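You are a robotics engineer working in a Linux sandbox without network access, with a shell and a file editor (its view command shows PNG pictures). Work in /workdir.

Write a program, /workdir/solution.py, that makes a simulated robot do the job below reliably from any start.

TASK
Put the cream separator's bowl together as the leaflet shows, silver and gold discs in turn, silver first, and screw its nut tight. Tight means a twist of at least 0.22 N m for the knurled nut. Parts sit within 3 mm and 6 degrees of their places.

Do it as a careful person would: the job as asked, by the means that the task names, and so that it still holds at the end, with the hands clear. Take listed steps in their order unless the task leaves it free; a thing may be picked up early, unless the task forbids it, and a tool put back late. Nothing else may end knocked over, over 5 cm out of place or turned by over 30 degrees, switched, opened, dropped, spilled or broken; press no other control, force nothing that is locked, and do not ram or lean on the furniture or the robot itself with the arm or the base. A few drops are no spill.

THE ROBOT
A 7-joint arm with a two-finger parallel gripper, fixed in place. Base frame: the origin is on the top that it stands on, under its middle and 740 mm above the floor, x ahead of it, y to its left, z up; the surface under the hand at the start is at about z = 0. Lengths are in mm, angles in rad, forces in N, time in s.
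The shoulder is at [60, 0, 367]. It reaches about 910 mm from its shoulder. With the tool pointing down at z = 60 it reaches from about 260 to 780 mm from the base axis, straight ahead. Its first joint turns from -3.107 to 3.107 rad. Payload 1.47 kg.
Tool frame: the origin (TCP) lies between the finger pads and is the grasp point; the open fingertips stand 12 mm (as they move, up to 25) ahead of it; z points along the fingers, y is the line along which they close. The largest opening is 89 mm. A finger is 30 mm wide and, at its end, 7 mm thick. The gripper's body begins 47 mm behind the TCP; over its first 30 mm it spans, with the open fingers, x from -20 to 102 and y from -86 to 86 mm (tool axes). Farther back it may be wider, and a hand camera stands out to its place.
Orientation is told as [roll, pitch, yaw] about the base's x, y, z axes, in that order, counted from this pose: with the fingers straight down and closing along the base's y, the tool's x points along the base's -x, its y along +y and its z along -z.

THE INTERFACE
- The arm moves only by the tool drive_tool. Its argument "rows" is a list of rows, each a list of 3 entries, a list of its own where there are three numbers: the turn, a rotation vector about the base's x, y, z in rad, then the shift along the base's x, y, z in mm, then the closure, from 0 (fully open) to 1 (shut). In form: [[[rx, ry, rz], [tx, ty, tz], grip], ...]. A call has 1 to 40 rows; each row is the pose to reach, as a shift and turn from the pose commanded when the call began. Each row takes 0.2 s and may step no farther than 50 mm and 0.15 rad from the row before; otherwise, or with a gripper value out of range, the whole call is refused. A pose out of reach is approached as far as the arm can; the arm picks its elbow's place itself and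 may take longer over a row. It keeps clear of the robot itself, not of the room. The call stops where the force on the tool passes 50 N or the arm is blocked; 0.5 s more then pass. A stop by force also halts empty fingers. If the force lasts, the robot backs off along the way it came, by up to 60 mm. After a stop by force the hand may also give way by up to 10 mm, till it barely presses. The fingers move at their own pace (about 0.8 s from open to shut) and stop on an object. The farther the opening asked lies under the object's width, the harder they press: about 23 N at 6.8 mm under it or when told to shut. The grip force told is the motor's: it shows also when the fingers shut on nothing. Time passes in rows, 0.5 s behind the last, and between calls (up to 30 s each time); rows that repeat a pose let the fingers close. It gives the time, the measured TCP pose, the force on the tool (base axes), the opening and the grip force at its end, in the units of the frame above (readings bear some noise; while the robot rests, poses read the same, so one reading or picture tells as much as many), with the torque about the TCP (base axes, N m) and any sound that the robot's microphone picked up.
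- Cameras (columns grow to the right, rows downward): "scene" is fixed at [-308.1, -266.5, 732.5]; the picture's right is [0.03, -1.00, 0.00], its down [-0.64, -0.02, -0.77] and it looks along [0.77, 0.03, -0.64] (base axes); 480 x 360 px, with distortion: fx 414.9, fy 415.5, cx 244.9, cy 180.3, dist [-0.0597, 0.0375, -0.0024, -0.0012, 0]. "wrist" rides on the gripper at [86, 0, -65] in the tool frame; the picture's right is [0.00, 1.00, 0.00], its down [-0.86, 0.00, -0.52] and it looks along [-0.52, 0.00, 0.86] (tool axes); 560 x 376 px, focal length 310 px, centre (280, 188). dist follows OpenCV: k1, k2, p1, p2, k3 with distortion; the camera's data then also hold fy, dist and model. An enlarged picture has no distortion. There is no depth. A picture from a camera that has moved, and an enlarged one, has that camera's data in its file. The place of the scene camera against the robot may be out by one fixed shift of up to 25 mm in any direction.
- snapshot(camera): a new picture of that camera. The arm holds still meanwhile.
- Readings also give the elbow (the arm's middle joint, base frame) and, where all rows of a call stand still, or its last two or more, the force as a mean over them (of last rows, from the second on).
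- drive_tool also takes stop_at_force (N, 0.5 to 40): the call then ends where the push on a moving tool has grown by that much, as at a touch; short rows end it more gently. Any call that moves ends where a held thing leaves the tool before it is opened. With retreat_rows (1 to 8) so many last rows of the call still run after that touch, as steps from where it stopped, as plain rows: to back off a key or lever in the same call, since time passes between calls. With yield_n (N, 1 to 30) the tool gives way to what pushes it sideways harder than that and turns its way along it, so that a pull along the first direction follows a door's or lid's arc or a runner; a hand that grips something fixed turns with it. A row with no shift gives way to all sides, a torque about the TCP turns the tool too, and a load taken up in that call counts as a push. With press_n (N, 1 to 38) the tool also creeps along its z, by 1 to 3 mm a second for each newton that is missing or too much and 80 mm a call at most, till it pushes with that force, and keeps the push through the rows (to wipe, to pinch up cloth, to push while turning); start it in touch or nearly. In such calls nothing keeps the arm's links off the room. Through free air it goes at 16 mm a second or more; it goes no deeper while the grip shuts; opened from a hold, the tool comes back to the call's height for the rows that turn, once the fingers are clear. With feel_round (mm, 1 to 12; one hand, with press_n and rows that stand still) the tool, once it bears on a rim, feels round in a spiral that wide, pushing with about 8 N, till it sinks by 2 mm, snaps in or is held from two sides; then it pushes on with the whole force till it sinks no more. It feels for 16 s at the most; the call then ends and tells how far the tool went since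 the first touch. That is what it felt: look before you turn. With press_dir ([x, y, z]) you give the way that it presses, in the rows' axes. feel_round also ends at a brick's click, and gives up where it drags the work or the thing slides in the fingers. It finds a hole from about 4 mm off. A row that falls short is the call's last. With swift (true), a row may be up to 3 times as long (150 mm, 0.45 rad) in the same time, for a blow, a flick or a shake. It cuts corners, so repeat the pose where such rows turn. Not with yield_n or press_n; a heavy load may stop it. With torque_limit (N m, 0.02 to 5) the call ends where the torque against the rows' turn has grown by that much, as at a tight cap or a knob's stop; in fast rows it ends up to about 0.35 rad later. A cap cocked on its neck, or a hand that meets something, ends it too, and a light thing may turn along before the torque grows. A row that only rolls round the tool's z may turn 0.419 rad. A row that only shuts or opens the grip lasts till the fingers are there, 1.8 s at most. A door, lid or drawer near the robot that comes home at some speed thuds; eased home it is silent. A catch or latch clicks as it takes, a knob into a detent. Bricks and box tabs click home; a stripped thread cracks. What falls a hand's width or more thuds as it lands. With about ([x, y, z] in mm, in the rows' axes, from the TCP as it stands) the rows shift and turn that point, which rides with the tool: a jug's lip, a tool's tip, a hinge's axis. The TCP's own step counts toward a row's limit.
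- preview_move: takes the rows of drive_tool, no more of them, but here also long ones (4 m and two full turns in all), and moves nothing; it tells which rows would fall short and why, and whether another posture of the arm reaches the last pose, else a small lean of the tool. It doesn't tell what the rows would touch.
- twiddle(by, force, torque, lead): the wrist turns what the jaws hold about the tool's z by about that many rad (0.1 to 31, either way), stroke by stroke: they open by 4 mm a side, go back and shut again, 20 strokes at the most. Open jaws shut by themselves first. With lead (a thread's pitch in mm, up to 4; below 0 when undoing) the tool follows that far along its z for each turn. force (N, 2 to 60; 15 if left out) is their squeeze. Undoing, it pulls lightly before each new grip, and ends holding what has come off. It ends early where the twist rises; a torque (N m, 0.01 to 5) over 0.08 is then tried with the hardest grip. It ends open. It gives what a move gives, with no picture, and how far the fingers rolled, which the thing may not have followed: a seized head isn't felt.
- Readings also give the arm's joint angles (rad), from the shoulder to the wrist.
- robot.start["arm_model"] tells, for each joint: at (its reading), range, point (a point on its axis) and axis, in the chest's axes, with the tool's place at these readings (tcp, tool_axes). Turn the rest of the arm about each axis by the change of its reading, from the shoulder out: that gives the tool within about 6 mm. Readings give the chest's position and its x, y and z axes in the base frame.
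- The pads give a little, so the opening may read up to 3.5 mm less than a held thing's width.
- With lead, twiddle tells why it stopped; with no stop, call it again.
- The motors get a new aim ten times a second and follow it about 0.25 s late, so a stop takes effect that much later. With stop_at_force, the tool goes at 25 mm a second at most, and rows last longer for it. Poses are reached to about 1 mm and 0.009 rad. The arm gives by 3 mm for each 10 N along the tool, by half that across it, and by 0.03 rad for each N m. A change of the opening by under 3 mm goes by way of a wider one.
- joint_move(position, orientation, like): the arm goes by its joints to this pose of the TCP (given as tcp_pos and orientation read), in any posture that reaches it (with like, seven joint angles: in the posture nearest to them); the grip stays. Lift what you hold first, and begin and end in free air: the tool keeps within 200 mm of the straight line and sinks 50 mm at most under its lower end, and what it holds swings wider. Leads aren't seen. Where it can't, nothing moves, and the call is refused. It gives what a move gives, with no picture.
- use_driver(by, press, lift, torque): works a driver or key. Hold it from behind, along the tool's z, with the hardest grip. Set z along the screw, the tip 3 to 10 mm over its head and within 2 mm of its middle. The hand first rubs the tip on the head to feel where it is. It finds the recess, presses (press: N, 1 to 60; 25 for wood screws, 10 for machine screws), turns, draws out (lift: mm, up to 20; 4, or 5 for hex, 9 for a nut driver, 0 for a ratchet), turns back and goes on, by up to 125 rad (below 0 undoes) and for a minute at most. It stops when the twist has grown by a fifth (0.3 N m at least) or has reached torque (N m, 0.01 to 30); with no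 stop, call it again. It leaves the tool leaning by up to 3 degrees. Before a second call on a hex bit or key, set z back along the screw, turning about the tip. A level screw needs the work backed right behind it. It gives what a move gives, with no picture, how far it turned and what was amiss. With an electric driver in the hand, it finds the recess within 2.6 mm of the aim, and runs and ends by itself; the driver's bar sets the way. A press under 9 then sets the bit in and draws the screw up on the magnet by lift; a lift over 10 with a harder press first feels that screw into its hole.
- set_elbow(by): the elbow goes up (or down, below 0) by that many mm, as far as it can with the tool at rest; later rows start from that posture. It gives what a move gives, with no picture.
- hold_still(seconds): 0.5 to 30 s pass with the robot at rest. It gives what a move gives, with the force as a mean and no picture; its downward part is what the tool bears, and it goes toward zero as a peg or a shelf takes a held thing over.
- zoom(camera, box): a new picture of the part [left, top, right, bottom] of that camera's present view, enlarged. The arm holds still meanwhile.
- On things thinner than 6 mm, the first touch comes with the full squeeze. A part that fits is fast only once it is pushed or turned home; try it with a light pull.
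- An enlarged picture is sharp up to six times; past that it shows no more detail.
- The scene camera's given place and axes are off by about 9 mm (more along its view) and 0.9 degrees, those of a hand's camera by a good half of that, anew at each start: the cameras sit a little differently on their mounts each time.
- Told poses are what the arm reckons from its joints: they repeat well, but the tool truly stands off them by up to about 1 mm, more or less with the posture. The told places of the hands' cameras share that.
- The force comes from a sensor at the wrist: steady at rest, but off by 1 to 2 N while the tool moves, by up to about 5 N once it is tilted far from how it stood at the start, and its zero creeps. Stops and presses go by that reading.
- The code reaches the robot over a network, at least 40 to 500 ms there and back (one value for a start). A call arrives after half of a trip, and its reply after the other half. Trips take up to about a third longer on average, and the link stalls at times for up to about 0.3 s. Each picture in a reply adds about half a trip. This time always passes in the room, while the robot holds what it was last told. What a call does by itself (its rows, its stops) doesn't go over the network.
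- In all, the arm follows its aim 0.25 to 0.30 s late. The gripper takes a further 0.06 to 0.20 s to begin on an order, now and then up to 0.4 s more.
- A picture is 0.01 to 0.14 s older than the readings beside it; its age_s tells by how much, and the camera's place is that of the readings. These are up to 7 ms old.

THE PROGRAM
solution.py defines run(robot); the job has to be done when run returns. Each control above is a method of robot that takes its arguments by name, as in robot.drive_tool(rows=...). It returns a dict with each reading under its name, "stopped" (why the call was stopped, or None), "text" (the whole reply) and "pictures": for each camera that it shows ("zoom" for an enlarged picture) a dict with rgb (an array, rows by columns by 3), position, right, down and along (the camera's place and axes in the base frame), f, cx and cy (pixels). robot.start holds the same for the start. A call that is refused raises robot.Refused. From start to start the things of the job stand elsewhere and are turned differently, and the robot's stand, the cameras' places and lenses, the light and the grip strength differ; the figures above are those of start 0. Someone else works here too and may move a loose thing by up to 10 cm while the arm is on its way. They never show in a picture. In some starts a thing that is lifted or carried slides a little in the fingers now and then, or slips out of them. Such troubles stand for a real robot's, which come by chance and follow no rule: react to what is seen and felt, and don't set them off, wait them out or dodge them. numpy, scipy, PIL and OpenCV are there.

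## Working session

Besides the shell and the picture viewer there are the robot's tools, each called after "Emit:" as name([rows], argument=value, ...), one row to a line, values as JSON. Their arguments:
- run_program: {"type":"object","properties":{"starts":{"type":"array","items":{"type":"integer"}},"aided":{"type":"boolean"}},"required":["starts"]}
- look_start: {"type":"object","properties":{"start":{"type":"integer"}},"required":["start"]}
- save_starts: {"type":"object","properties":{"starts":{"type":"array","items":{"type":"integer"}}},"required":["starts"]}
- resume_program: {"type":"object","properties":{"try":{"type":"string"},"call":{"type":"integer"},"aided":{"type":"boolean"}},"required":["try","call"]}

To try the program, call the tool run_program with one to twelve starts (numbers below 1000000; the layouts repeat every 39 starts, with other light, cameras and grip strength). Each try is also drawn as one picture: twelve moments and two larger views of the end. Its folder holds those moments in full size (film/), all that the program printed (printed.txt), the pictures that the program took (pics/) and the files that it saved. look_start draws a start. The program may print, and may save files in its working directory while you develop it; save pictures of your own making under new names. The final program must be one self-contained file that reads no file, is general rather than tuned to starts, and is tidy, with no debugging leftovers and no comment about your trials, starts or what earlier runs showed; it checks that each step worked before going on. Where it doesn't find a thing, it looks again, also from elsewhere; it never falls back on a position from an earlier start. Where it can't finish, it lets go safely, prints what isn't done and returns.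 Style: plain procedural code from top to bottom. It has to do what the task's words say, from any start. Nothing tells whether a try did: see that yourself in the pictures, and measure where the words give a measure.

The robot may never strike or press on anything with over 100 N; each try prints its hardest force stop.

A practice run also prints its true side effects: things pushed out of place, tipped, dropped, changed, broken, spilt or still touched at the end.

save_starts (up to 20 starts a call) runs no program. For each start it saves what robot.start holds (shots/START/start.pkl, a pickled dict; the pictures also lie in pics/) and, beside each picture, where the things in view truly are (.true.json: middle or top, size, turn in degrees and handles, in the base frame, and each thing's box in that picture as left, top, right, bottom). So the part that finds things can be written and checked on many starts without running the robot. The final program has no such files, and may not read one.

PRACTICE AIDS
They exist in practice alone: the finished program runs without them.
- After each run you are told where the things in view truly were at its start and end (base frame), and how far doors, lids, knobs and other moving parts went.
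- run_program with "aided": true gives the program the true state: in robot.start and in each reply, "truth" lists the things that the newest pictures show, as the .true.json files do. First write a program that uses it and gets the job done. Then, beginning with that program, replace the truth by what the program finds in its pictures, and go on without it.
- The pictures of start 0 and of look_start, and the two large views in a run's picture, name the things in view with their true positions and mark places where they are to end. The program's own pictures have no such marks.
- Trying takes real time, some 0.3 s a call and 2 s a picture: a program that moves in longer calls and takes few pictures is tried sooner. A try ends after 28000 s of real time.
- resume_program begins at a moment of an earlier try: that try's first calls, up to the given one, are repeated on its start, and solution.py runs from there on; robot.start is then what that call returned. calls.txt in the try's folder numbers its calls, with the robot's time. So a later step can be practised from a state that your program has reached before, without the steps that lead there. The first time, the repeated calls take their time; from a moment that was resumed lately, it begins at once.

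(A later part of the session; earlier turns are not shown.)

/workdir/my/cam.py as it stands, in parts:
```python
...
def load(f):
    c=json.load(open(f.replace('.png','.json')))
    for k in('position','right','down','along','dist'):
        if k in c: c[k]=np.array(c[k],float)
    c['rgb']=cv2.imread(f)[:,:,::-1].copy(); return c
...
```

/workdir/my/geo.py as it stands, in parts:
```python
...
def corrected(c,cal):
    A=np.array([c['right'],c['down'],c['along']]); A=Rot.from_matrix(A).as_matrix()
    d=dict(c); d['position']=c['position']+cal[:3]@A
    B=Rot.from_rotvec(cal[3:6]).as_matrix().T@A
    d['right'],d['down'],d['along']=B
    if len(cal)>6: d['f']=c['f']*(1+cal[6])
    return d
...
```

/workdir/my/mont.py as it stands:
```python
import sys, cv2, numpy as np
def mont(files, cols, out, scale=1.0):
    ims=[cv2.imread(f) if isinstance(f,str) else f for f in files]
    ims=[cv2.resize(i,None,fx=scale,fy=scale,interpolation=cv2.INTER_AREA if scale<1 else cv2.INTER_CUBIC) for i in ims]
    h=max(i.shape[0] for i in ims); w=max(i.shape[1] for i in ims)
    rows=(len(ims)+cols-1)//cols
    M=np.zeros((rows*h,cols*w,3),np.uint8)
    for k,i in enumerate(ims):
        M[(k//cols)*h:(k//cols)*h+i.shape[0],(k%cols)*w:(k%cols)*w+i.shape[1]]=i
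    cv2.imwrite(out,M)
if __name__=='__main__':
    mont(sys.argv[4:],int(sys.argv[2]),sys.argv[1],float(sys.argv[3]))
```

```bash
cd /workdir && d=$(ls -d runs/* | tail -1); python3 my/mont.py my/m1.png 6 0.57 $(ls $d/pics/*zoom.png); grep -v '^jm' $d/printed.txt | head -112 | cut -c1-140 | grep -v 'err.*None' | awk '/TRUE|stopped/'
```

```text
go [577.4 -33.1  33. ] err [ 0.6 -0.1  6.1] [3. 4. 1.] F [-0.4, 0.4, 1.0] w 21.6 0.3 stopped in row 7: the force on 
  TRUE sealing ring [551.0, -57.0, 158.0] [77.0, 77.0, 4.0] 1 [155.0, 161.0]
  TRUE sealing ring [395.0, 86.0, 148.0] [77.0, 77.0, 4.0] 1 [145.0, 151.0]
go [426.9 102.1  62. ] err [-0.1  0.1  6.4] [ 6.  4. -4.] F [0.1, 0.3, 1.1] w 5.2 22.5 stopped in row 28: the force o 
  TRUE sealing ring [396.0, 87.0, 43.0] [77.0, 77.0, 4.0] 1 [41.0, 46.0]
  TRUE sealing ring [396.0, 85.0, 35.0] [77.0, 77.0, 4.0] 0 [33.0, 37.0]
  TRUE sealing ring [396.0, 85.0, 35.0] [77.0, 77.0, 4.0] 0 [33.0, 37.0]
  TRUE distributor [342.0, -2.0, 176.0] [52.0, 52.0, 62.0] 0 [145.0, 207.0]
  TRUE distributor [395.0, 85.0, 166.0] [52.0, 52.0, 62.0] 0 [135.0, 197.0]
  TRUE distributor [396.0, 85.0, 72.0] [52.0, 52.0, 62.0] 0 [41.0, 103.0]
  TRUE distributor [396.0, 85.0, 72.0] [52.0, 52.0, 62.0] 0 [41.0, 103.0]
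  TRUE distributor [396.0, 85.0, 72.0] [52.0, 52.0, 62.0] 0 [41.0, 103.0]
  TRUE silver disc [455.0, 273.0, 153.0] [60.0, 60.0, 16.0] 0 [144.0, 161.0]
  TRUE silver disc [395.0, 86.0, 142.0] [60.0, 60.0, 16.0] 0 [133.0, 151.0]
  TRUE silver disc [396.0, 86.0, 59.0] [60.0, 60.0, 16.0] 0 [50.0, 67.0]
  TRUE silver disc [396.0, 86.0, 52.0] [60.0, 60.0, 16.0] 0 [44.0, 61.0]
  TRUE silver disc [396.0, 86.0, 52.0] [60.0, 60.0, 16.0] 0 [44.0, 61.0]
  TRUE gold disc [550.0, 261.0, 152.0] [60.0, 60.0, 16.0] 0 [144.0, 161.0]
  TRUE gold disc [396.0, 86.0, 141.0] [60.0, 60.0, 16.0] 1 [132.0, 149.0]
  TRUE gold disc [396.0, 86.0, 61.0] [60.0, 60.0, 16.0] 1 [52.0, 70.0]
  TRUE gold disc [396.0, 85.0, 56.0] [60.0, 60.0, 16.0] 0 [48.0, 64.0]
  TRUE gold disc [396.0, 85.0, 56.0] [60.0, 60.0, 16.0] 0 [48.0, 64.0]
  TRUE silver disc [500.0, 187.0, 152.0] [60.0, 60.0, 16.0] 1 [144.0, 161.0]
  TRUE silver disc [396.0, 86.0, 52.0] [60.0, 60.0, 16.0] 0 [44.0, 61.0]
  TRUE silver disc [396.0, 86.0, 52.0] [60.0, 60.0, 16.0] 0 [44.0, 61.0]
  TRUE silver disc [396.0, 86.0, 52.0] [60.0, 60.0, 16.0] 0 [44.0, 61.0]
  TRUE silver disc [396.0, 86.0, 52.0] [60.0, 60.0, 16.0] 0 [44.0, 61.0]
  TRUE necked disc [393.0, -236.0, 161.0] [60.0, 60.0, 34.0] 0 [144.0, 178.0]
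  TRUE necked disc [396.0, 84.0, 151.0] [60.0, 60.0, 34.0] 0 [133.0, 168.0]
go [392.4  91.5  93.9] err [-0.2 -0.8  3.4] [ 2. -1. -1.] F [-0.1, 0.2, 1.0] w 28.0 23.8 stopped in row 21: the force o 
  TRUE necked disc [396.0, 84.0, 72.0] [60.0, 60.0, 34.0] 0 [54.0, 89.0]
  TRUE necked disc [396.0, 84.0, 72.0] [60.0, 60.0, 34.0] 0 [55.0, 89.0]
  TRUE necked disc [396.0, 84.0, 72.0] [60.0, 60.0, 34.0] 0 [55.0, 89.0]
  TRUE bowl hood [486.0, 39.0, 180.0] [74.0, 72.0, 81.0] 0 [139.0, 221.0]
  TRUE bowl hood [395.0, 85.0, 169.0] [74.0, 72.0, 81.0] 0 [128.0, 210.0]
go [392.5  91.2 123.5] err [ 0.1 -0.3  5.4] [-2.  1. -2.] F [-0.2, -0.2, 0.5] w 37.6 23.9 stopped in row 25: the force o 
  TRUE bowl hood [396.0, 86.0, 78.0] [74.0, 72.0, 81.0] 0 [37.0, 119.0]
  TRUE bowl hood [395.0, 85.0, 78.0] [74.0, 72.0, 81.0] 0 [37.0, 118.0]
  TRUE bowl hood [395.0, 85.0, 78.0] [74.0, 72.0, 81.0] 0 [37.0, 118.0]
  TRUE knurled nut [684.0, 88.0, 155.0] [34.0, 32.0, 14.0] 0 [148.0, 162.0]
  TRUE knurled nut [395.0, 84.0, 143.0] [34.0, 32.0, 14.0] 0 [136.0, 151.0]
go [395.   84.7 138.4] err [ 0.1  0.3 13.4] [-0.  2.  4.] F [0.4, -0.3, 0.1] w 34.0 23.8 stopped in row 5: the force on 
  TRUE knurled nut [396.0, 85.0, 132.0] [34.0, 32.0, 14.0] 0 [125.0, 139.0]
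```

View /workdir/my/m1.png

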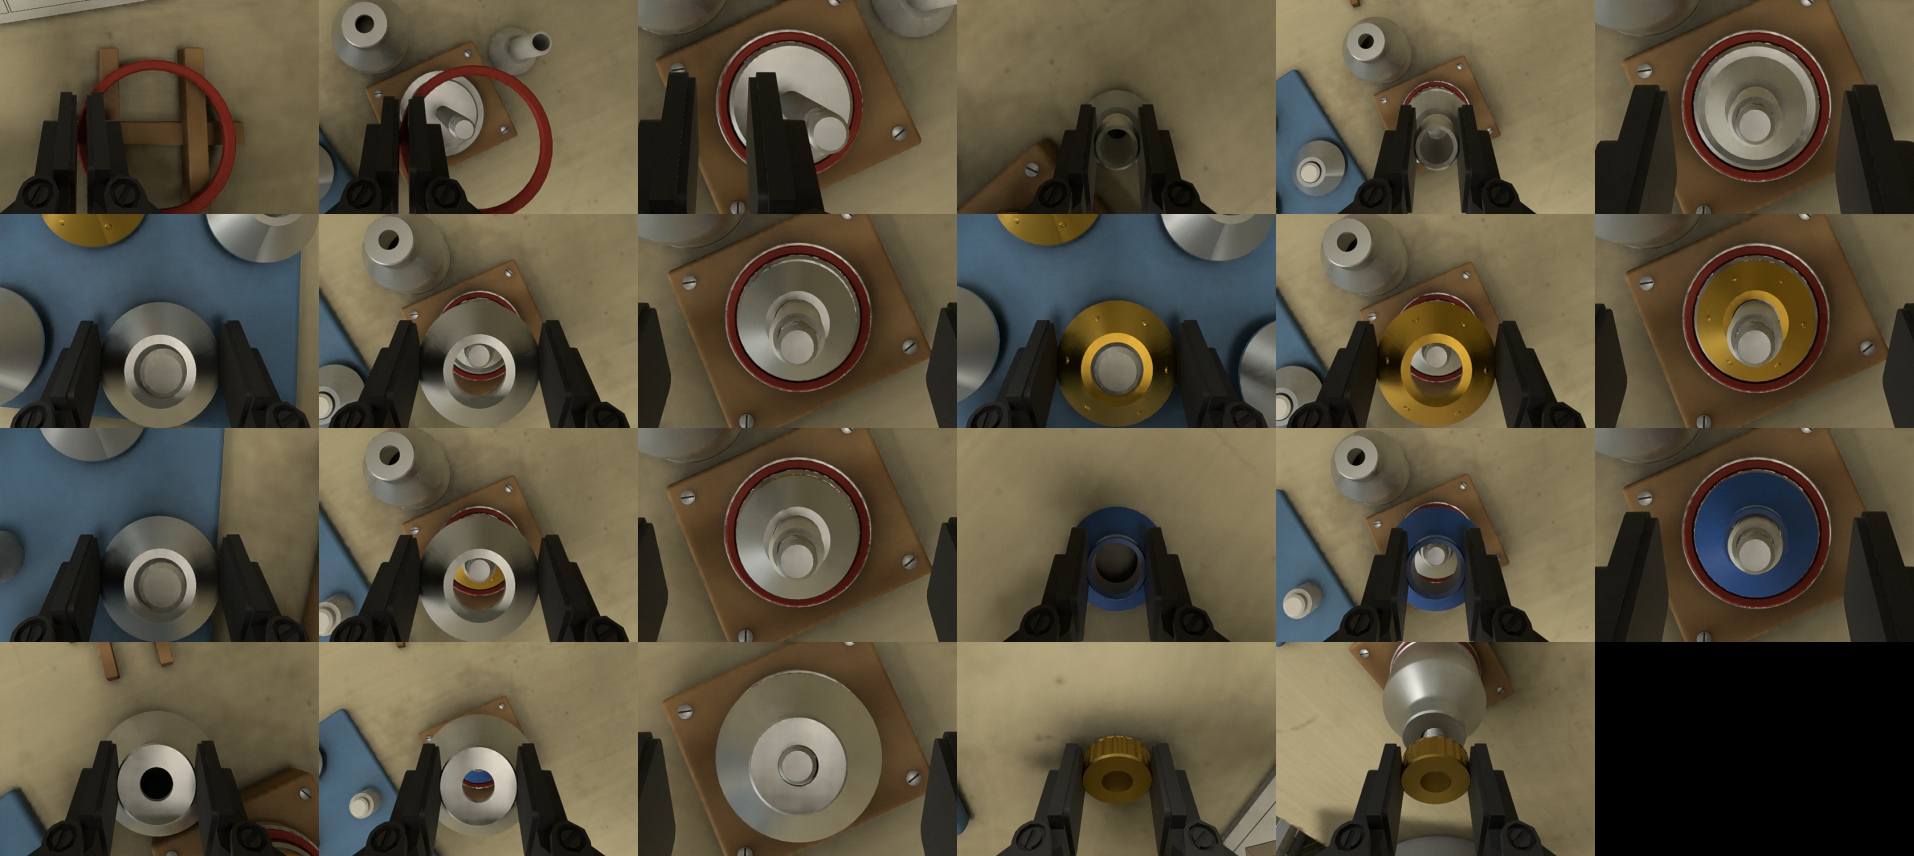

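```bash
cd /workdir/my && cat > shots.py <<'EOF'
import pickle,json,numpy as np,cv2
def start(s): return pickle.load(open(f'/workdir/shots/{s}/start.pkl','rb'))
def things(s):
    T={}
    for c in ('scene','wrist'):
        for t in json.load(open(f'/workdir/shots/{s}/pics/000_{c}.true.json'))['things']:
            T.setdefault((t['name'],tuple(t['centre'])),t)
    return list(T.values())
def projd(c,P):
    d=np.asarray(P,float)-c['position']; w=d@c['along']
    x=d@c['right']/w; y=d@c['down']/w
    if 'dist' in c:
        k1,k2,p1,p2,k3=c['dist']; r2=x*x+y*y; f=1+k1*r2+k2*r2*r2
        x,y=x*f+2*p1*x*y+p2*(r2+2*x*x),y*f+p1*(r2+2*y*y)+2*p2*x*y
    return np.stack([c['f']*x+c['cx'],c.get('fy',c['f'])*y+c['cy']],-1)
def fixed_scene(s):
    from scipy.optimize import least_squares
    from geo import corrected
    c=start(s)['pictures']['scene']; T=[t for t in json.load(open(f'/workdir/shots/{s}/pics/000_scene.true.json'))['things'] if 'disc' in t['name'] or 'nut' in t['name'] or 'ring' == t['name'][-4:]]
    P=np.array([t['centre'] for t in T]); P[:,2]-=2; uv=np.array([[(t['box'][0]+t['box'][2])/2,(t['box'][1]+t['box'][3])/2] for t in T])
    r=least_squares(lambda x:np.r_[(projd(corrected(c,x),P)-uv).ravel(),x[:3]/20,x[3:]/.015],np.zeros(6),loss='soft_l1')
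    return corrected(c,r.x)
EOF
cat > a.py <<'EOF'
from shots import *; from mont import mont
ims=[]
for s in (0,2,3,4,7,10,14,16,17,20,25,35):
    c=fixed_scene(s); k=3.
    X,Y=np.meshgrid(np.arange(-450,1050,k),np.arange(900,-600,-k))
    uv=projd(c,np.stack([X,Y,X*0],-1)).astype(np.float32)
    im=cv2.remap(c['rgb'][:,:,::-1],uv[...,0],uv[...,1],cv2.INTER_LINEAR)
    uv=projd(c,np.stack([X,Y,X*0+100],-1)).astype(np.float32)
    im2=cv2.remap(c['rgb'][:,:,::-1],uv[...,0],uv[...,1],cv2.INTER_LINEAR)
    m=(abs(X)<260)&(abs(Y)<220); im[m]=im2[m]
    im=np.clip((im/255.)**0.6*255,0,255).astype(np.uint8); o=im.copy()
    for g in range(-400,1000,100):
        cv2.line(o,(int((g+450)/k),0),(int((g+450)/k),999),(0,255,255) if g else (0,0,255)); cv2.line(o,(0,int((900-g)/k)),(999,int((900-g)/k)),(0,255,255) if g else (0,0,255))
    im=cv2.addWeighted(im,.6,o,.4,0); cv2.putText(im,str(s),(5,20),0,.7,(255,255,255),2)
    ims.append(im)
mont(ims,4,'m1.png')
EOF
python3 a.py
```

```text
(no output)
```

View /workdir/my/m1.png

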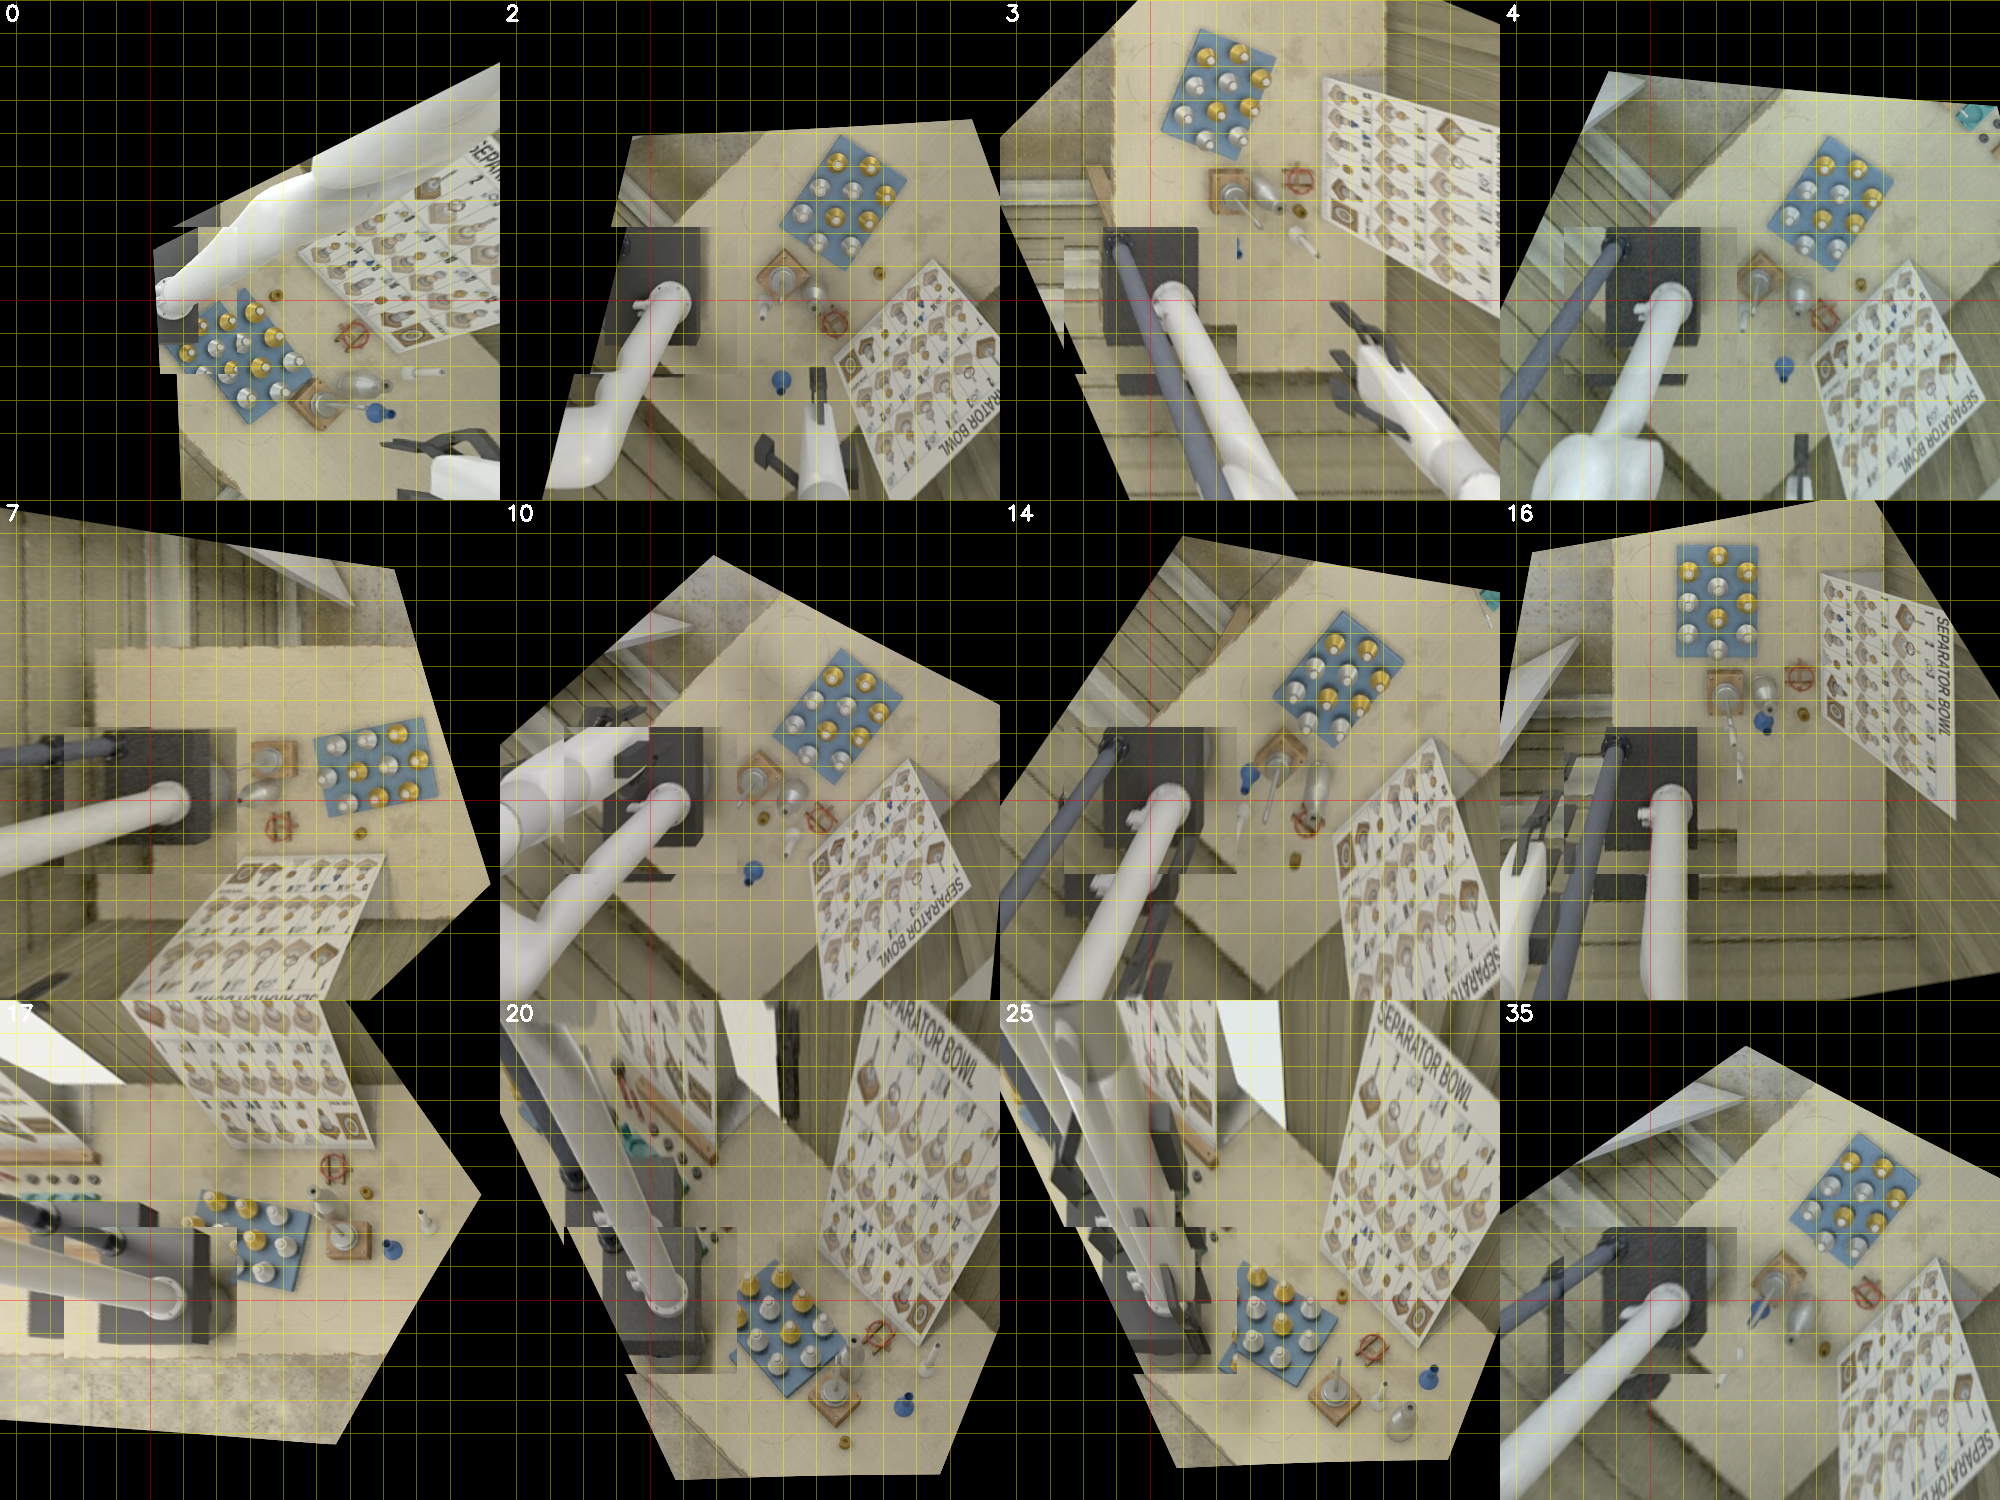

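```bash
mkdir -p /workdir/src && cd /workdir/src && cat > 00_head.py <<'EOF'
"""Assemble the cream separator's bowl: ring, distributor, ten discs, necked disc, hood, nut.

Every part is a solid of revolution. It is found by fitting its circles to the edges in the hand
camera's pictures, measured again in the fingers beside the spindle, lowered by feel and checked
where it sits. Lengths are in mm, angles in rad.
"""
from types import SimpleNamespace as Record

import cv2
import numpy as np
from scipy.optimize import least_squares, minimize
from scipy.spatial.transform import Rotation

UP = np.array([0.0, 0.0, 1.0])

# Shapes, as (radius, height over the foot): "body" is the outer profile, "edges" are the circles
# that show as edges, "skin" is a circle on which the colour is read.
DISC = dict(body=[(30, 0), (30, 2), (15.3, 16.4)], edges=[(30, 1.6), (15.3, 16.4), (11.4, 16.4)],
            skin=(23, 8.9), rests=24.2)
SHAPES = {
    "base": Record(body=[(39.5, 26), (39.5, 33), (32.4, 33.1), (32.4, 39), (31, 41), (7, 41.1), (7, 123), (5.4, 125)],
                   edges=[(39.3, 32.8), (31, 41), (5.4, 125)], skin=(47, 25), rests=0, colour="wood"),
    "ring": Record(body=[(38.5, 0), (38.5, 0.1)], edges=[(38.5, 2.4), (33.7, 2.4)],
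                   skin=(36.1, 4.2), rests=12, colour="red"),
    "distributor": Record(body=[(26, 0), (26, 3), (13.5, 16), (10.8, 16.1), (10.8, 59), (9.2, 62)],
                          edges=[(26, 2.5), (10.8, 59), (7.5, 62)], skin=(20, 9.3), rests=0, colour="grey"),
    "silver disc": Record(colour="grey", **DISC),
    "gold disc": Record(colour="gold", **DISC),
    "necked disc": Record(body=[(30, 0), (30, 2), (14.5, 17), (14.5, 33), (13.5, 34)],
                          edges=[(30, 1.6), (14.3, 33.2), (11.5, 34)], skin=(23, 8.9), rests=0, colour="blue"),
    "hood": Record(body=[(36.6, 0), (36, 44), (18.6, 63), (18.6, 80), (17.6, 81)],
                   edges=[(36.6, 1), (36, 43), (18.3, 80.5), (7.6, 81)], skin=(13, 81), rests=0, colour="grey"),
    "nut": Record(body=[(16.8, 0), (16.8, 13), (16, 14)], edges=[(16.3, 13.7), (6.8, 14)],
                  skin=(11.5, 14), rests=0, colour="gold"),
}
EOF
cat > 10_see.py <<'EOF'


# ---------------------------------------------------------------- pictures

def turn(vector):
    return Rotation.from_rotvec(vector).as_matrix()


def unit(vector):
    return vector / np.linalg.norm(vector, axis=-1, keepdims=True)


def make_view(picture, mount=np.zeros(6)):
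    """A picture with its camera, corrected by the mount's shift and turn (camera axes)."""
    told = Rotation.from_matrix([picture["right"], picture["down"], picture["along"]]).as_matrix()
    rgb = np.asarray(picture["rgb"])[..., :3].astype(np.float32)
    view = Record(rgb=rgb, told=(np.array(picture["position"], float), told), dist=picture.get("dist"),
                  f=np.array([picture["f"], picture.get("fy") or picture["f"]]),
                  middle=np.array([picture["cx"], picture["cy"]]), clear=np.ones(rgb.shape[:2], np.float32),
                  soft=cv2.GaussianBlur(np.log(rgb + 25), (0, 0), 0.9))
    remount(view, mount)
    return view


def remount(view, mount):
    position, axes = view.told
    view.position = position + mount[:3] @ axes
    view.axes = turn(mount[3:]).T @ axes


def project(view, points):
    local = (points - view.position) @ view.axes.T
    xy = local[..., :2] / np.maximum(local[..., 2:], 5.0)
    if view.dist is not None:
        k1, k2, p1, p2 = view.dist[:4]
        x, y = np.clip(xy[..., 0], -2, 2), np.clip(xy[..., 1], -2, 2)
        r2 = x * x + y * y
        grow = 1 + k1 * r2 + k2 * r2 * r2
        xy = np.stack([x * grow + 2 * p1 * x * y + p2 * (r2 + 2 * x * x),
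                       y * grow + p1 * (r2 + 2 * y * y) + 2 * p2 * x * y], -1)
    return xy * view.f + view.middle


def ground_point(view, pixel, height):
    ray = np.r_[(np.asarray(pixel) - view.middle) / view.f, 1.0] @ view.axes
    return view.position + ray * (height - view.position[2]) / min(ray[2], -0.2)


def sample(image, pixels, border=cv2.BORDER_CONSTANT):
    grid = pixels.astype(np.float32)
    if grid.ndim == 2:
        return cv2.remap(image, grid[None], None, cv2.INTER_LINEAR, borderMode=border)[0]
    return cv2.remap(image, grid, None, cv2.INTER_LINEAR, borderMode=border)


def chroma(rgb):
    """Redness and blueness against green, whatever the brightness."""
    level = np.log(rgb + 6.0)
    return np.stack([level[..., 0] - level[..., 1], level[..., 2] - level[..., 1]], -1)


def bench_tint(view):
    """The chroma of the bench top, the commonest bright warm colour; other colours are judged against it."""
    rgb = view.rgb[view.clear > 0]
    tints = chroma(rgb)
    warm = (tints[:, 0] - tints[:, 1] > 0.08) & (rgb[:, 1] > np.percentile(rgb[:, 1], 35))
    counts, red, blue = np.histogram2d(*tints[warm].T, bins=80, range=[(-0.4, 0.4), (-0.8, 0.0)])
    i, j = np.unravel_index(cv2.GaussianBlur(counts, (0, 0), 2).argmax(), counts.shape)
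    return np.array([red[i], blue[j]]) + 0.005


def has_colour(tint, colour):
    red, blue = tint[..., 0], tint[..., 1]
    return {"grey": (blue > 0.03) & (blue < 0.55) & (np.abs(red) < 0.2),
            "gold": (blue < -0.3) & (red > 0.03) & (red < 0.45),
            "blue": (blue > 0.5) & (red < -0.25),
            "red": red > 0.5,
            "wood": (red > 0.12) & (red < 0.5) & (blue < 0.0)}[colour]


# ---------------------------------------------------------------- finding round parts

def circle(radius, height, count, phase=0.0):
    angles = np.linspace(0, 2 * np.pi, count, endpoint=False) + phase
    return np.stack([radius * np.cos(angles), radius * np.sin(angles), np.full(count, float(height))], -1)


def frame_of(axis):
    """The shortest turn that takes the vertical to this axis."""
    side = np.cross(UP, axis)
    size = np.linalg.norm(side)
    return turn(side / size * np.arctan2(size, axis[2])) if size > 1e-6 else np.diag([1.0, axis[2], axis[2]])


def hidden_by(part, points, eye):
    """Which of these points the part's body hides from the eye."""
    frame = frame_of(part.axis)
    local, eye = (points - part.foot) @ frame, (eye - part.foot) @ frame
    radii, heights = np.array(SHAPES[part.kind].body).T
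    levels = np.unique(np.r_[heights, np.linspace(heights[0], heights[-1], 24)])
    share = (levels - local[:, 2:]) / (eye[2] - local[:, 2:])
    crossing = local[:, None, :2] + share[..., None] * (eye[:2] - local[:, None, :2])
    inside = np.linalg.norm(crossing, axis=-1) < np.interp(levels, heights, radii) - 0.3
    return (inside & (share > 0) & (np.abs(levels - local[:, 2:]) > 1.5)).any(1)


def outline(view, part, others=(), circles=None):
    """The visible points of the part's edge circles, in its own axes, with their tangents and circle numbers."""
    circles = circles or SHAPES[part.kind].edges
    rings = [circle(r, z, int(24 + 1.2 * r)) for r, z in circles]
    points = np.vstack(rings)
    which = np.concatenate([np.full(len(ring), k) for k, ring in enumerate(rings)])
    world = part.foot + points @ frame_of(part.axis).T
    seen = sample(view.clear, project(view, world)) > 0.99
    for body in (part, *others):
        if body.kind != "ring":
            seen &= ~hidden_by(body, world, view.position)
    return points[seen], unit(np.cross(UP, points[seen])), which[seen], seen.mean()


def find_edges(view, points, tangents, reach):
    """The best edge within reach (pixels) across each model point: its pixel, normal and strength."""
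    pixels = project(view, points)
    along = unit(project(view, points + 0.05 * tangents) - pixels)
    normals = np.stack([along[:, 1], -along[:, 0]], -1)
    steps = np.arange(-np.ceil(reach) - 1, np.ceil(reach) + 1.1, 0.5)
    line = pixels[:, None] + steps[None, :, None] * normals[:, None]
    profile = sum(sample(view.soft, line + k * along[:, None], cv2.BORDER_REPLICATE) for k in (-1.5, 0, 1.5)) / 3
    slope = np.linalg.norm(profile[:, 2:] - profile[:, :-2], axis=-1)
    before, here, after = slope[:, :-2], slope[:, 1:-1], slope[:, 2:]
    peaks = (here >= before) & (here > after)
    worth = peaks * np.sqrt(here) * np.exp(-0.7 * (steps[2:-2] / reach) ** 2)
    rows, best = np.arange(len(points)), worth.argmax(1)
    before, here, after = before[rows, best], here[rows, best], after[rows, best]
    offset = steps[2:-2][best] + 0.25 * (before - after) / np.minimum(before - 2 * here + after, -1e-6)
    return pixels + offset[:, None] * normals, normals, here * peaks[rows, best]


def fit_part(view, guess, freedom=(50, 50, 0.01, 1e-4), reaches=(4, 2.5, 1.2, 0.8), others=(), circles=None):
    """Move a guessed part till its circles lie on the picture's edges.

    freedom: how far it may plausibly be off in x, y, z and tilt; reaches: search widths in mm.
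    The result's support is the share of its visible outline that the picture confirms.
    """
    part = Record(kind=guess.kind, foot=np.array(guess.foot, float), axis=np.array(guess.axis, float),
                  support=0.0, shown=0.0)
    scale = view.f[0] / max((part.foot - view.position) @ view.axes[2], 30.0)
    spread = np.array([*freedom, freedom[3]], float)
    start, change = frame_of(part.axis), np.zeros(5)

    def placed(change, points):
        return guess.foot + change[:3] + points @ (start @ turn([change[3], change[4], 0])).T

    for reach in reaches:
        points, tangents, which, part.shown = outline(view, part, others, circles)
        if len(points) < 12:
            return part
        tangents = tangents @ frame_of(part.axis).T
        points = points @ frame_of(part.axis).T @ (start @ turn([change[3], change[4], 0]))
        pixels, normals, strength = find_edges(view, placed(change, points), tangents, max(reach * scale, 1.5))
        firm = strength > EDGE_FLOOR
        tolerance = max(0.25 * reach * scale, 0.4)

        def misses(change):
            return ((project(view, placed(change, points)) - pixels) * normals).sum(1)

        for _ in range(4):
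            miss = misses(change)
            slopes = np.stack([(misses(change + 1e-3 * e) - miss) * 1e3 for e in np.eye(5)], -1)
            weights = firm / (1 + (miss / tolerance) ** 2) / tolerance ** 2 / 4
            change -= np.linalg.solve((slopes.T * weights) @ slopes + np.diag(spread ** -2),
                                      (slopes.T * weights) @ miss + change / spread ** 2)
        part.foot, part.axis = guess.foot + change[:3], start @ turn([change[3], change[4], 0]) @ UP
    good = firm & (np.abs(misses(change)) < max(0.45 * scale, 0.7))
    part.support = float(np.mean([good[which == k].mean() for k in set(which) if (which == k).sum() > 5] or [0]))
    part.marks = (placed(change, points)[good] - part.foot, pixels[good], normals[good])
    return part


def tint_of(view, part, others=()):
    """The part's colour against the bench's."""
    points, _, _, _ = outline(view, part, others, [SHAPES[part.kind].skin])
    if len(points) < 4:
        return np.full(2, np.nan)
    pixels = project(view, part.foot + points @ frame_of(part.axis).T)
    return np.median(chroma(sample(view.rgb, pixels)), axis=0) - view.tint


def roundness_maps(view, corner, size, cell, circles):
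    """For each circle (radius, height), how well it fits the picture round each cell of a level grid."""
    x, y = np.meshgrid(corner[0] + cell * np.arange(size[0]), corner[1] + cell * np.arange(size[1]))
    maps = []
    for radius, height in circles:
        pixels = project(view, np.stack([x, y, np.full(x.shape, height)], -1))
        level = sample(view.soft, pixels, cv2.BORDER_REPLICATE)
        gx, gy = (cv2.Sobel(level, cv2.CV_32F, i, 1 - i, scale=0.125) for i in (1, 0))
        xx, yy, xy = (gx * gx).sum(-1), (gy * gy).sum(-1), (gx * gy).sum(-1)
        weight = sample(view.clear, pixels) / (xx + yy + 0.03 ** 2)
        half = int(radius / cell) + 3
        u, v = np.meshgrid(*[np.arange(-half, half + 1.0)] * 2)
        band = np.exp(-(np.hypot(u, v) - radius / cell) ** 2)
        band /= band.sum() * np.maximum(u * u + v * v, 1)
        maps.append(cv2.filter2D((xx - yy) * weight, -1, band * (u * u - v * v), borderType=cv2.BORDER_CONSTANT)
                    + cv2.filter2D(2 * xy * weight, -1, band * 2 * u * v, borderType=cv2.BORDER_CONSTANT))
    return maps


def detect(view, kind, near=None, within=0.0, height=None, least=0.55):
    """The upright parts of this kind in the picture (or near a place), the surest first."""
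    shape = SHAPES[kind]
    height = shape.rests if height is None else height
    rows, columns = view.clear.shape
    seen = np.array([ground_point(view, (u, v), height)[:2] for u in (0, columns) for v in (0, rows)])
    low, high = np.maximum(seen.min(0), WORKSPACE[0]), np.minimum(seen.max(0), WORKSPACE[1])
    if near is not None:
        low, high = np.maximum(low, near[:2] - within - 45), np.minimum(high, near[:2] + within + 45)
    if (high - low).min() < 30:
        return []
    cell = float(np.clip(0.9 * (view.position[2] - height) / view.f[0], 0.8, 1.8))
    size = ((high - low) / cell).astype(int)
    score = np.mean(roundness_maps(view, low, size, cell, [(r, z + height) for r, z in shape.edges]), axis=0)
    peaks = np.argwhere((score == cv2.dilate(score, np.ones((15, 15)))) & (score > 0.2))
    found = []
    for row, column in sorted(peaks.tolist(), key=lambda p: -score[p[0], p[1]])[:24]:
        guess = Record(kind=kind, foot=np.r_[low + cell * np.array([column, row]), height], axis=UP)
        if near is not None and np.linalg.norm(guess.foot[:2] - near[:2]) > within:
            continue
        if not has_colour(tint_of(view, guess), shape.colour):
            continue
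        part = fit_part(view, guess, (50, 50, 2, 1e-4), (2.5, 1.2, 0.8))
        part.roundness = float(score[row, column])
        if part.support > least and part.shown > 0.4:
            found.append(part)
    return sorted(found, key=lambda part: -part.support - part.roundness)
EOF
cat >> 00_head.py <<'EOF'
EDGE_FLOOR = 0.025
WORKSPACE = np.array([[-100.0, -750.0], [1050.0, 1000.0]])
EOF
cd /workdir/my && cat > lib.py <<'EOF'
import glob,sys
sys.path.insert(0,'/workdir/my')
for f in sorted(glob.glob('/workdir/src/[0-9]*.py')): exec(compile(open(f).read(),f,'exec'))
NAMES={'sealing ring':'ring','bowl hood':'hood','knurled nut':'nut'}
def drawp(view,parts,sc=2,gamma=0.75,circles=None):
    im=cv2.resize(view.rgb[:,:,::-1],None,fx=sc,fy=sc,interpolation=cv2.INTER_CUBIC)
    im=np.clip((np.clip(im,0,255)/255.)**gamma*255,0,255).astype(np.uint8)
    for p in parts:
        pts=outline(view,p,circles=circles)[0]
        if not len(pts): continue
        uv=project(view,p.foot+pts@frame_of(p.axis).T)
        for u,v in uv: cv2.circle(im,(int(((u+.5)*sc-.5)*16),int(((v+.5)*sc-.5)*16)),14,(0,0,255),-1,cv2.LINE_AA,4)
        cv2.putText(im,f"{p.kind[:4]} {getattr(p,'support',0):.2f}",tuple((uv.mean(0)*sc).astype(int)),0,.45,(0,255,0),1)
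    return im
EOF
cat > a.py <<'EOF'
from lib import *; import shots,time,collections
from mont import mont
np.set_printoptions(precision=2,suppress=True,linewidth=200)
ims=[]; ST=collections.defaultdict(list); t0=time.time()
for s in range(39):
    v=make_view(shots.start(s)['pictures']['wrist']); v.tint=bench_tint(v); T=shots.things(s); P=[]
    for k in SHAPES:
        for p in detect(v,k,least=0.3):
            d=min([np.hypot(*(p.foot[:2]-t['centre'][:2])) for t in T if NAMES.get(t['name'],t['name'])==k] or [0 if k=='base' else 999])
            ST[k,d<18].append((p.support,p.roundness,*tint_of(v,p),s)); 
            if p.support>.5: P.append(p)
    ims.append(drawp(v,P,1))
print(time.time()-t0)
for k in sorted(ST):
    a=np.array(ST[k]); print(k,len(a),'min',a.min(0)[:4],'p10',np.percentile(a,10,axis=0)[:4],'med',np.median(a,0)[:4],'max',a.max(0)[:4])
mont(ims[:12],3,'m1.png')
EOF
python3 a.py
```

```text
122.54799914360046
('base', True) 36 min [ 0.39  0.25  0.16 -0.22] p10 [ 0.5   0.38  0.17 -0.2 ] med [ 0.63  0.5   0.18 -0.17] max [ 0.85  0.67  0.21 -0.12]
('distributor', np.False_) 457 min [ 0.3   0.26 -0.21 -0.03] p10 [ 0.36  0.32 -0.08  0.05] med [ 0.44  0.42 -0.05  0.16] max [0.75 0.74 0.06 0.45]
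('distributor', np.True_) 19 min [ 0.39  0.29 -0.05  0.12] p10 [ 0.48  0.42 -0.05  0.12] med [ 0.62  0.54 -0.04  0.13] max [ 0.85  0.67 -0.03  0.15]
('gold disc', np.False_) 1 min [ 0.75  0.52  0.18 -0.67] p10 [ 0.75  0.52  0.18 -0.67] med [ 0.75  0.52  0.18 -0.67] max [ 0.75  0.52  0.18 -0.67]
('gold disc', np.True_) 133 min [ 0.45  0.33  0.12 -0.89] p10 [ 0.54  0.57  0.13 -0.74] med [ 0.67  0.77  0.15 -0.6 ] max [ 1.    0.96  0.19 -0.38]
('hood', np.False_) 346 min [ 0.3   0.2  -0.17 -0.02] p10 [ 0.32  0.22 -0.08  0.13] med [ 0.39  0.26 -0.05  0.17] max [0.6  0.53 0.06 0.33]
('hood', np.True_) 37 min [ 0.42  0.41 -0.08  0.04] p10 [ 0.47  0.48 -0.07  0.06] med [ 0.59  0.54 -0.05  0.11] max [ 0.79  0.71 -0.03  0.22]
('necked disc', np.False_) 2 min [ 0.73  0.78 -0.47  0.69] p10 [ 0.73  0.79 -0.47  0.69] med [ 0.74  0.82 -0.46  0.7 ] max [ 0.74  0.85 -0.45  0.72]
('necked disc', np.True_) 20 min [ 0.5   0.49 -0.53  0.6 ] p10 [ 0.57  0.64 -0.52  0.68] med [ 0.66  0.81 -0.48  0.71] max [ 0.87  0.87 -0.33  0.74]
('nut', np.False_) 55 min [ 0.33  0.34  0.07 -0.91] p10 [ 0.36  0.36  0.1  -0.81] med [ 0.47  0.43  0.14 -0.42] max [ 0.96  0.87  0.19 -0.23]
('nut', np.True_) 34 min [ 0.56  0.41  0.12 -0.92] p10 [ 0.75  0.79  0.15 -0.79] med [ 0.87  0.85  0.18 -0.64] max [ 1.    0.92  0.21 -0.43]
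('ring', np.True_) 25 min [ 0.44  0.28  0.64 -0.09] p10 [ 0.51  0.62  0.66 -0.07] med [ 0.63  0.76  0.72 -0.03] max [0.81 0.84 0.8  0.04]
('silver disc', np.False_) 316 min [ 0.3   0.26 -0.28 -0.05] p10 [ 0.32  0.31 -0.07  0.05] med [ 0.4   0.39 -0.05  0.16] max [0.61 0.59 0.06 0.38]
('silver disc', np.True_) 152 min [ 0.47  0.45 -0.11  0.06] p10 [ 0.63  0.6  -0.08  0.14] med [ 0.83  0.71 -0.07  0.18] max [ 1.    0.9  -0.02  0.22]
```

View /workdir/my/m1.png

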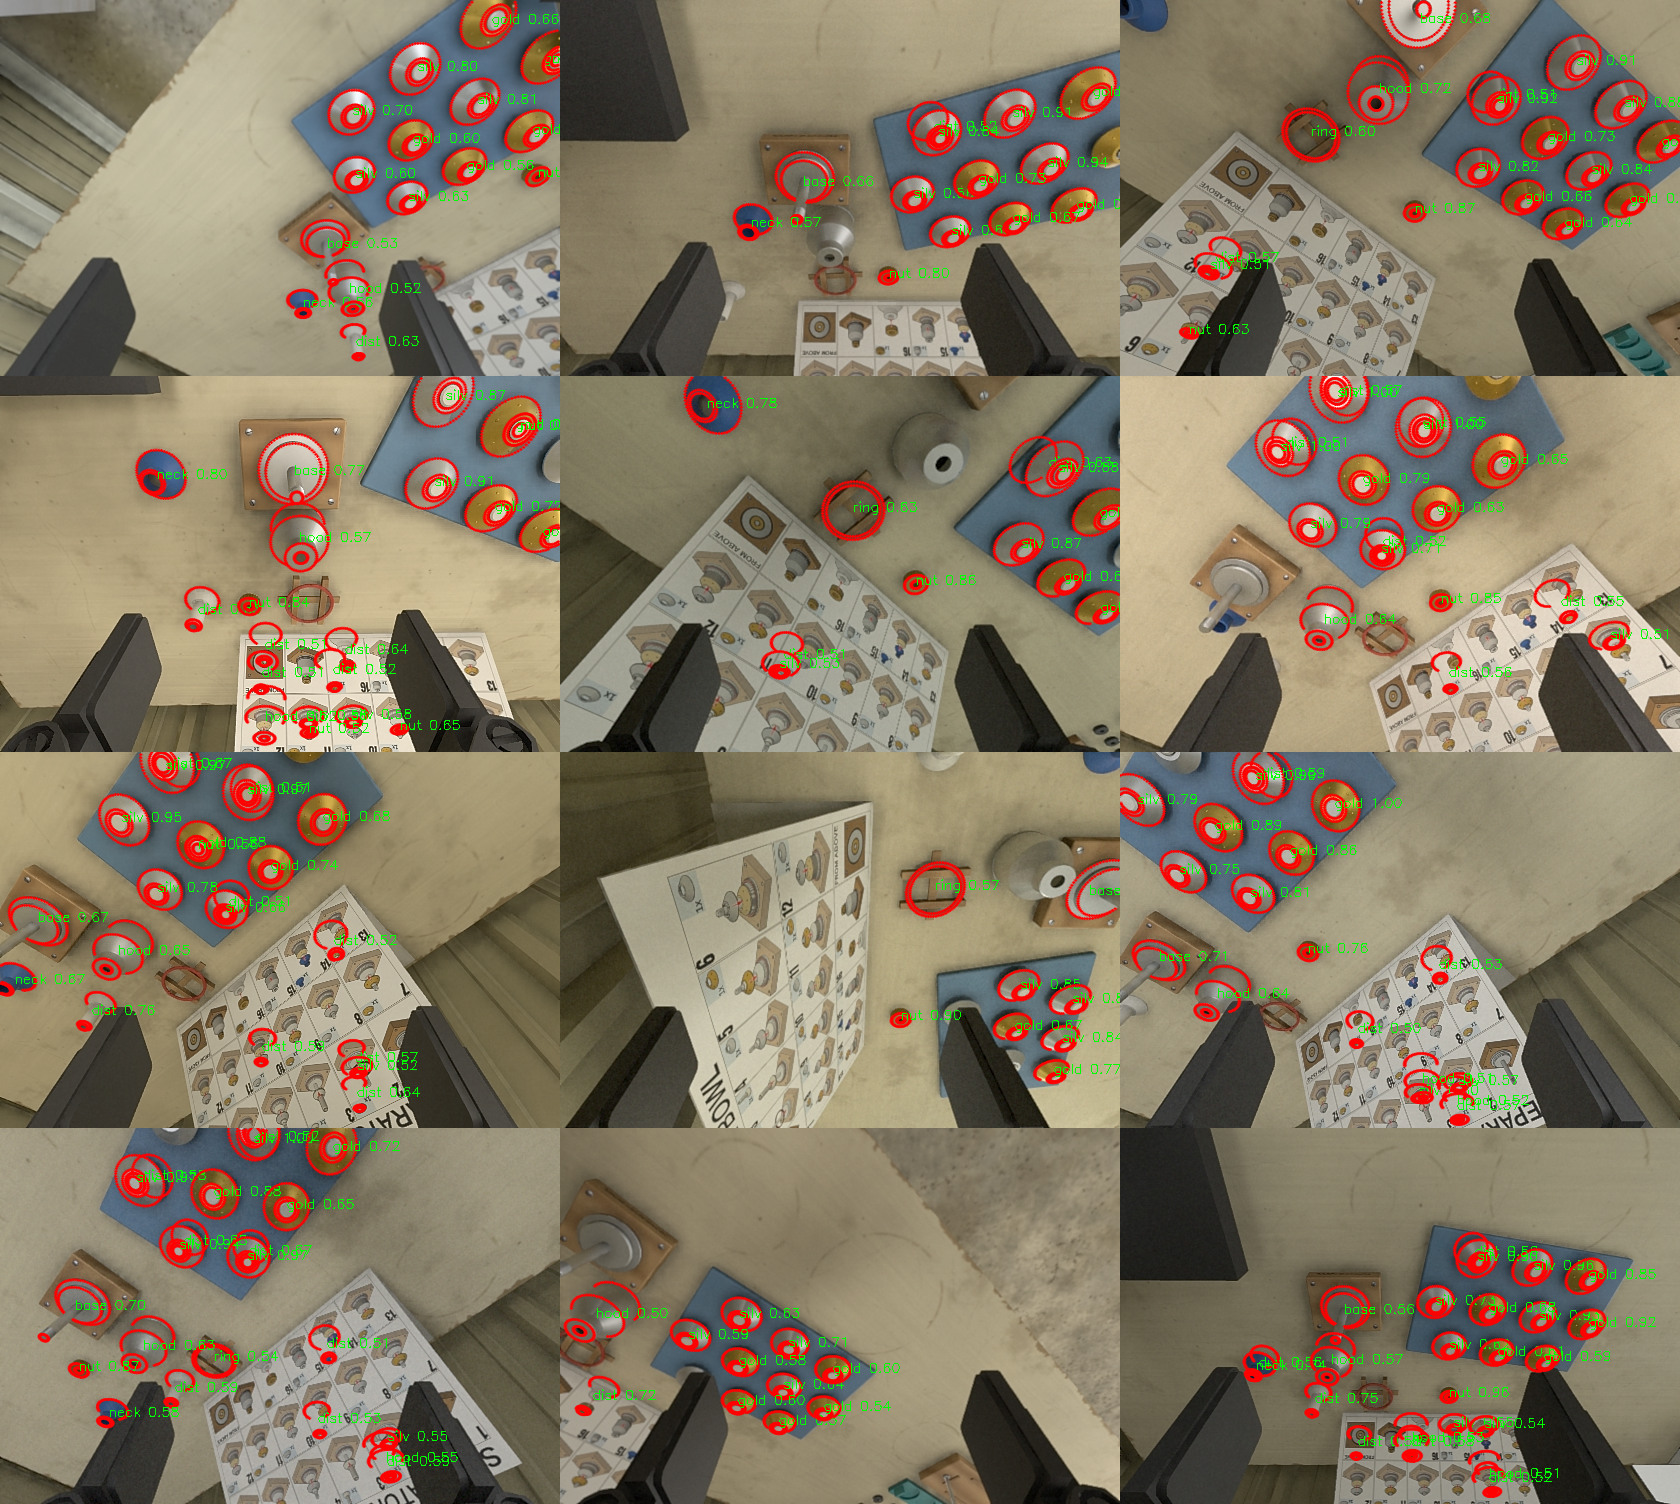

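```bash
cd /workdir/my && cat > a.py <<'EOF'
from lib import *; import shots
from mont import mont
ims=[]
for s in (7,21,17):
    t=[t for t in shots.things(s) if 'leaf' in t['name']][0]; print(t)
    for c in (shots.fixed_scene(s),shots.start(s)['pictures']['wrist']):
        v=make_view(c); im=drawp(v,[],1)
        a=np.radians(t['yaw']); e=np.array([np.cos(a),np.sin(a),0]); n=np.array([-e[1],e[0],0]); C=np.r_[t['centre'][:2],0]
        for d,col in ((130,(0,0,255)),(160,(0,255,0)),(190,(255,0,0))):
            P=np.array([C-n*96.5-e*210,C-n*96.5+e*210,C+n*(d-96.5)+e*210+UP*265,C+n*(d-96.5)-e*210+UP*265])
            cv2.polylines(im,[project(v,P).astype(np.int32)],True,col)
        ims.append(im)
mont(ims[::2]+ims[1::2],3,'m1.png')
EOF
python3 a.py
```

```text
{'name': 'separator leaflet', 'centre': [503.0, -254.0, 133.0], 'size': [420.0, 193.0, 265.0], 'yaw': -179.0, 'tilt': 0, 'foot_top_z': [0.0, 265.0], 'box': [26, 71, 184, 251]}
{'name': 'separator leaflet', 'centre': [523.0, -259.0, 133.0], 'size': [420.0, 193.0, 265.0], 'yaw': -180.0, 'tilt': 0, 'foot_top_z': [0.0, 265.0], 'box': [44, 79, 206, 237]}
{'name': 'separator leaflet', 'centre': [470.0, 549.0, 133.0], 'size': [420.0, 193.0, 265.0], 'yaw': 0.0, 'tilt': 0, 'foot_top_z': [0.0, 265.0], 'box': [300, 58, 476, 229]}
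```

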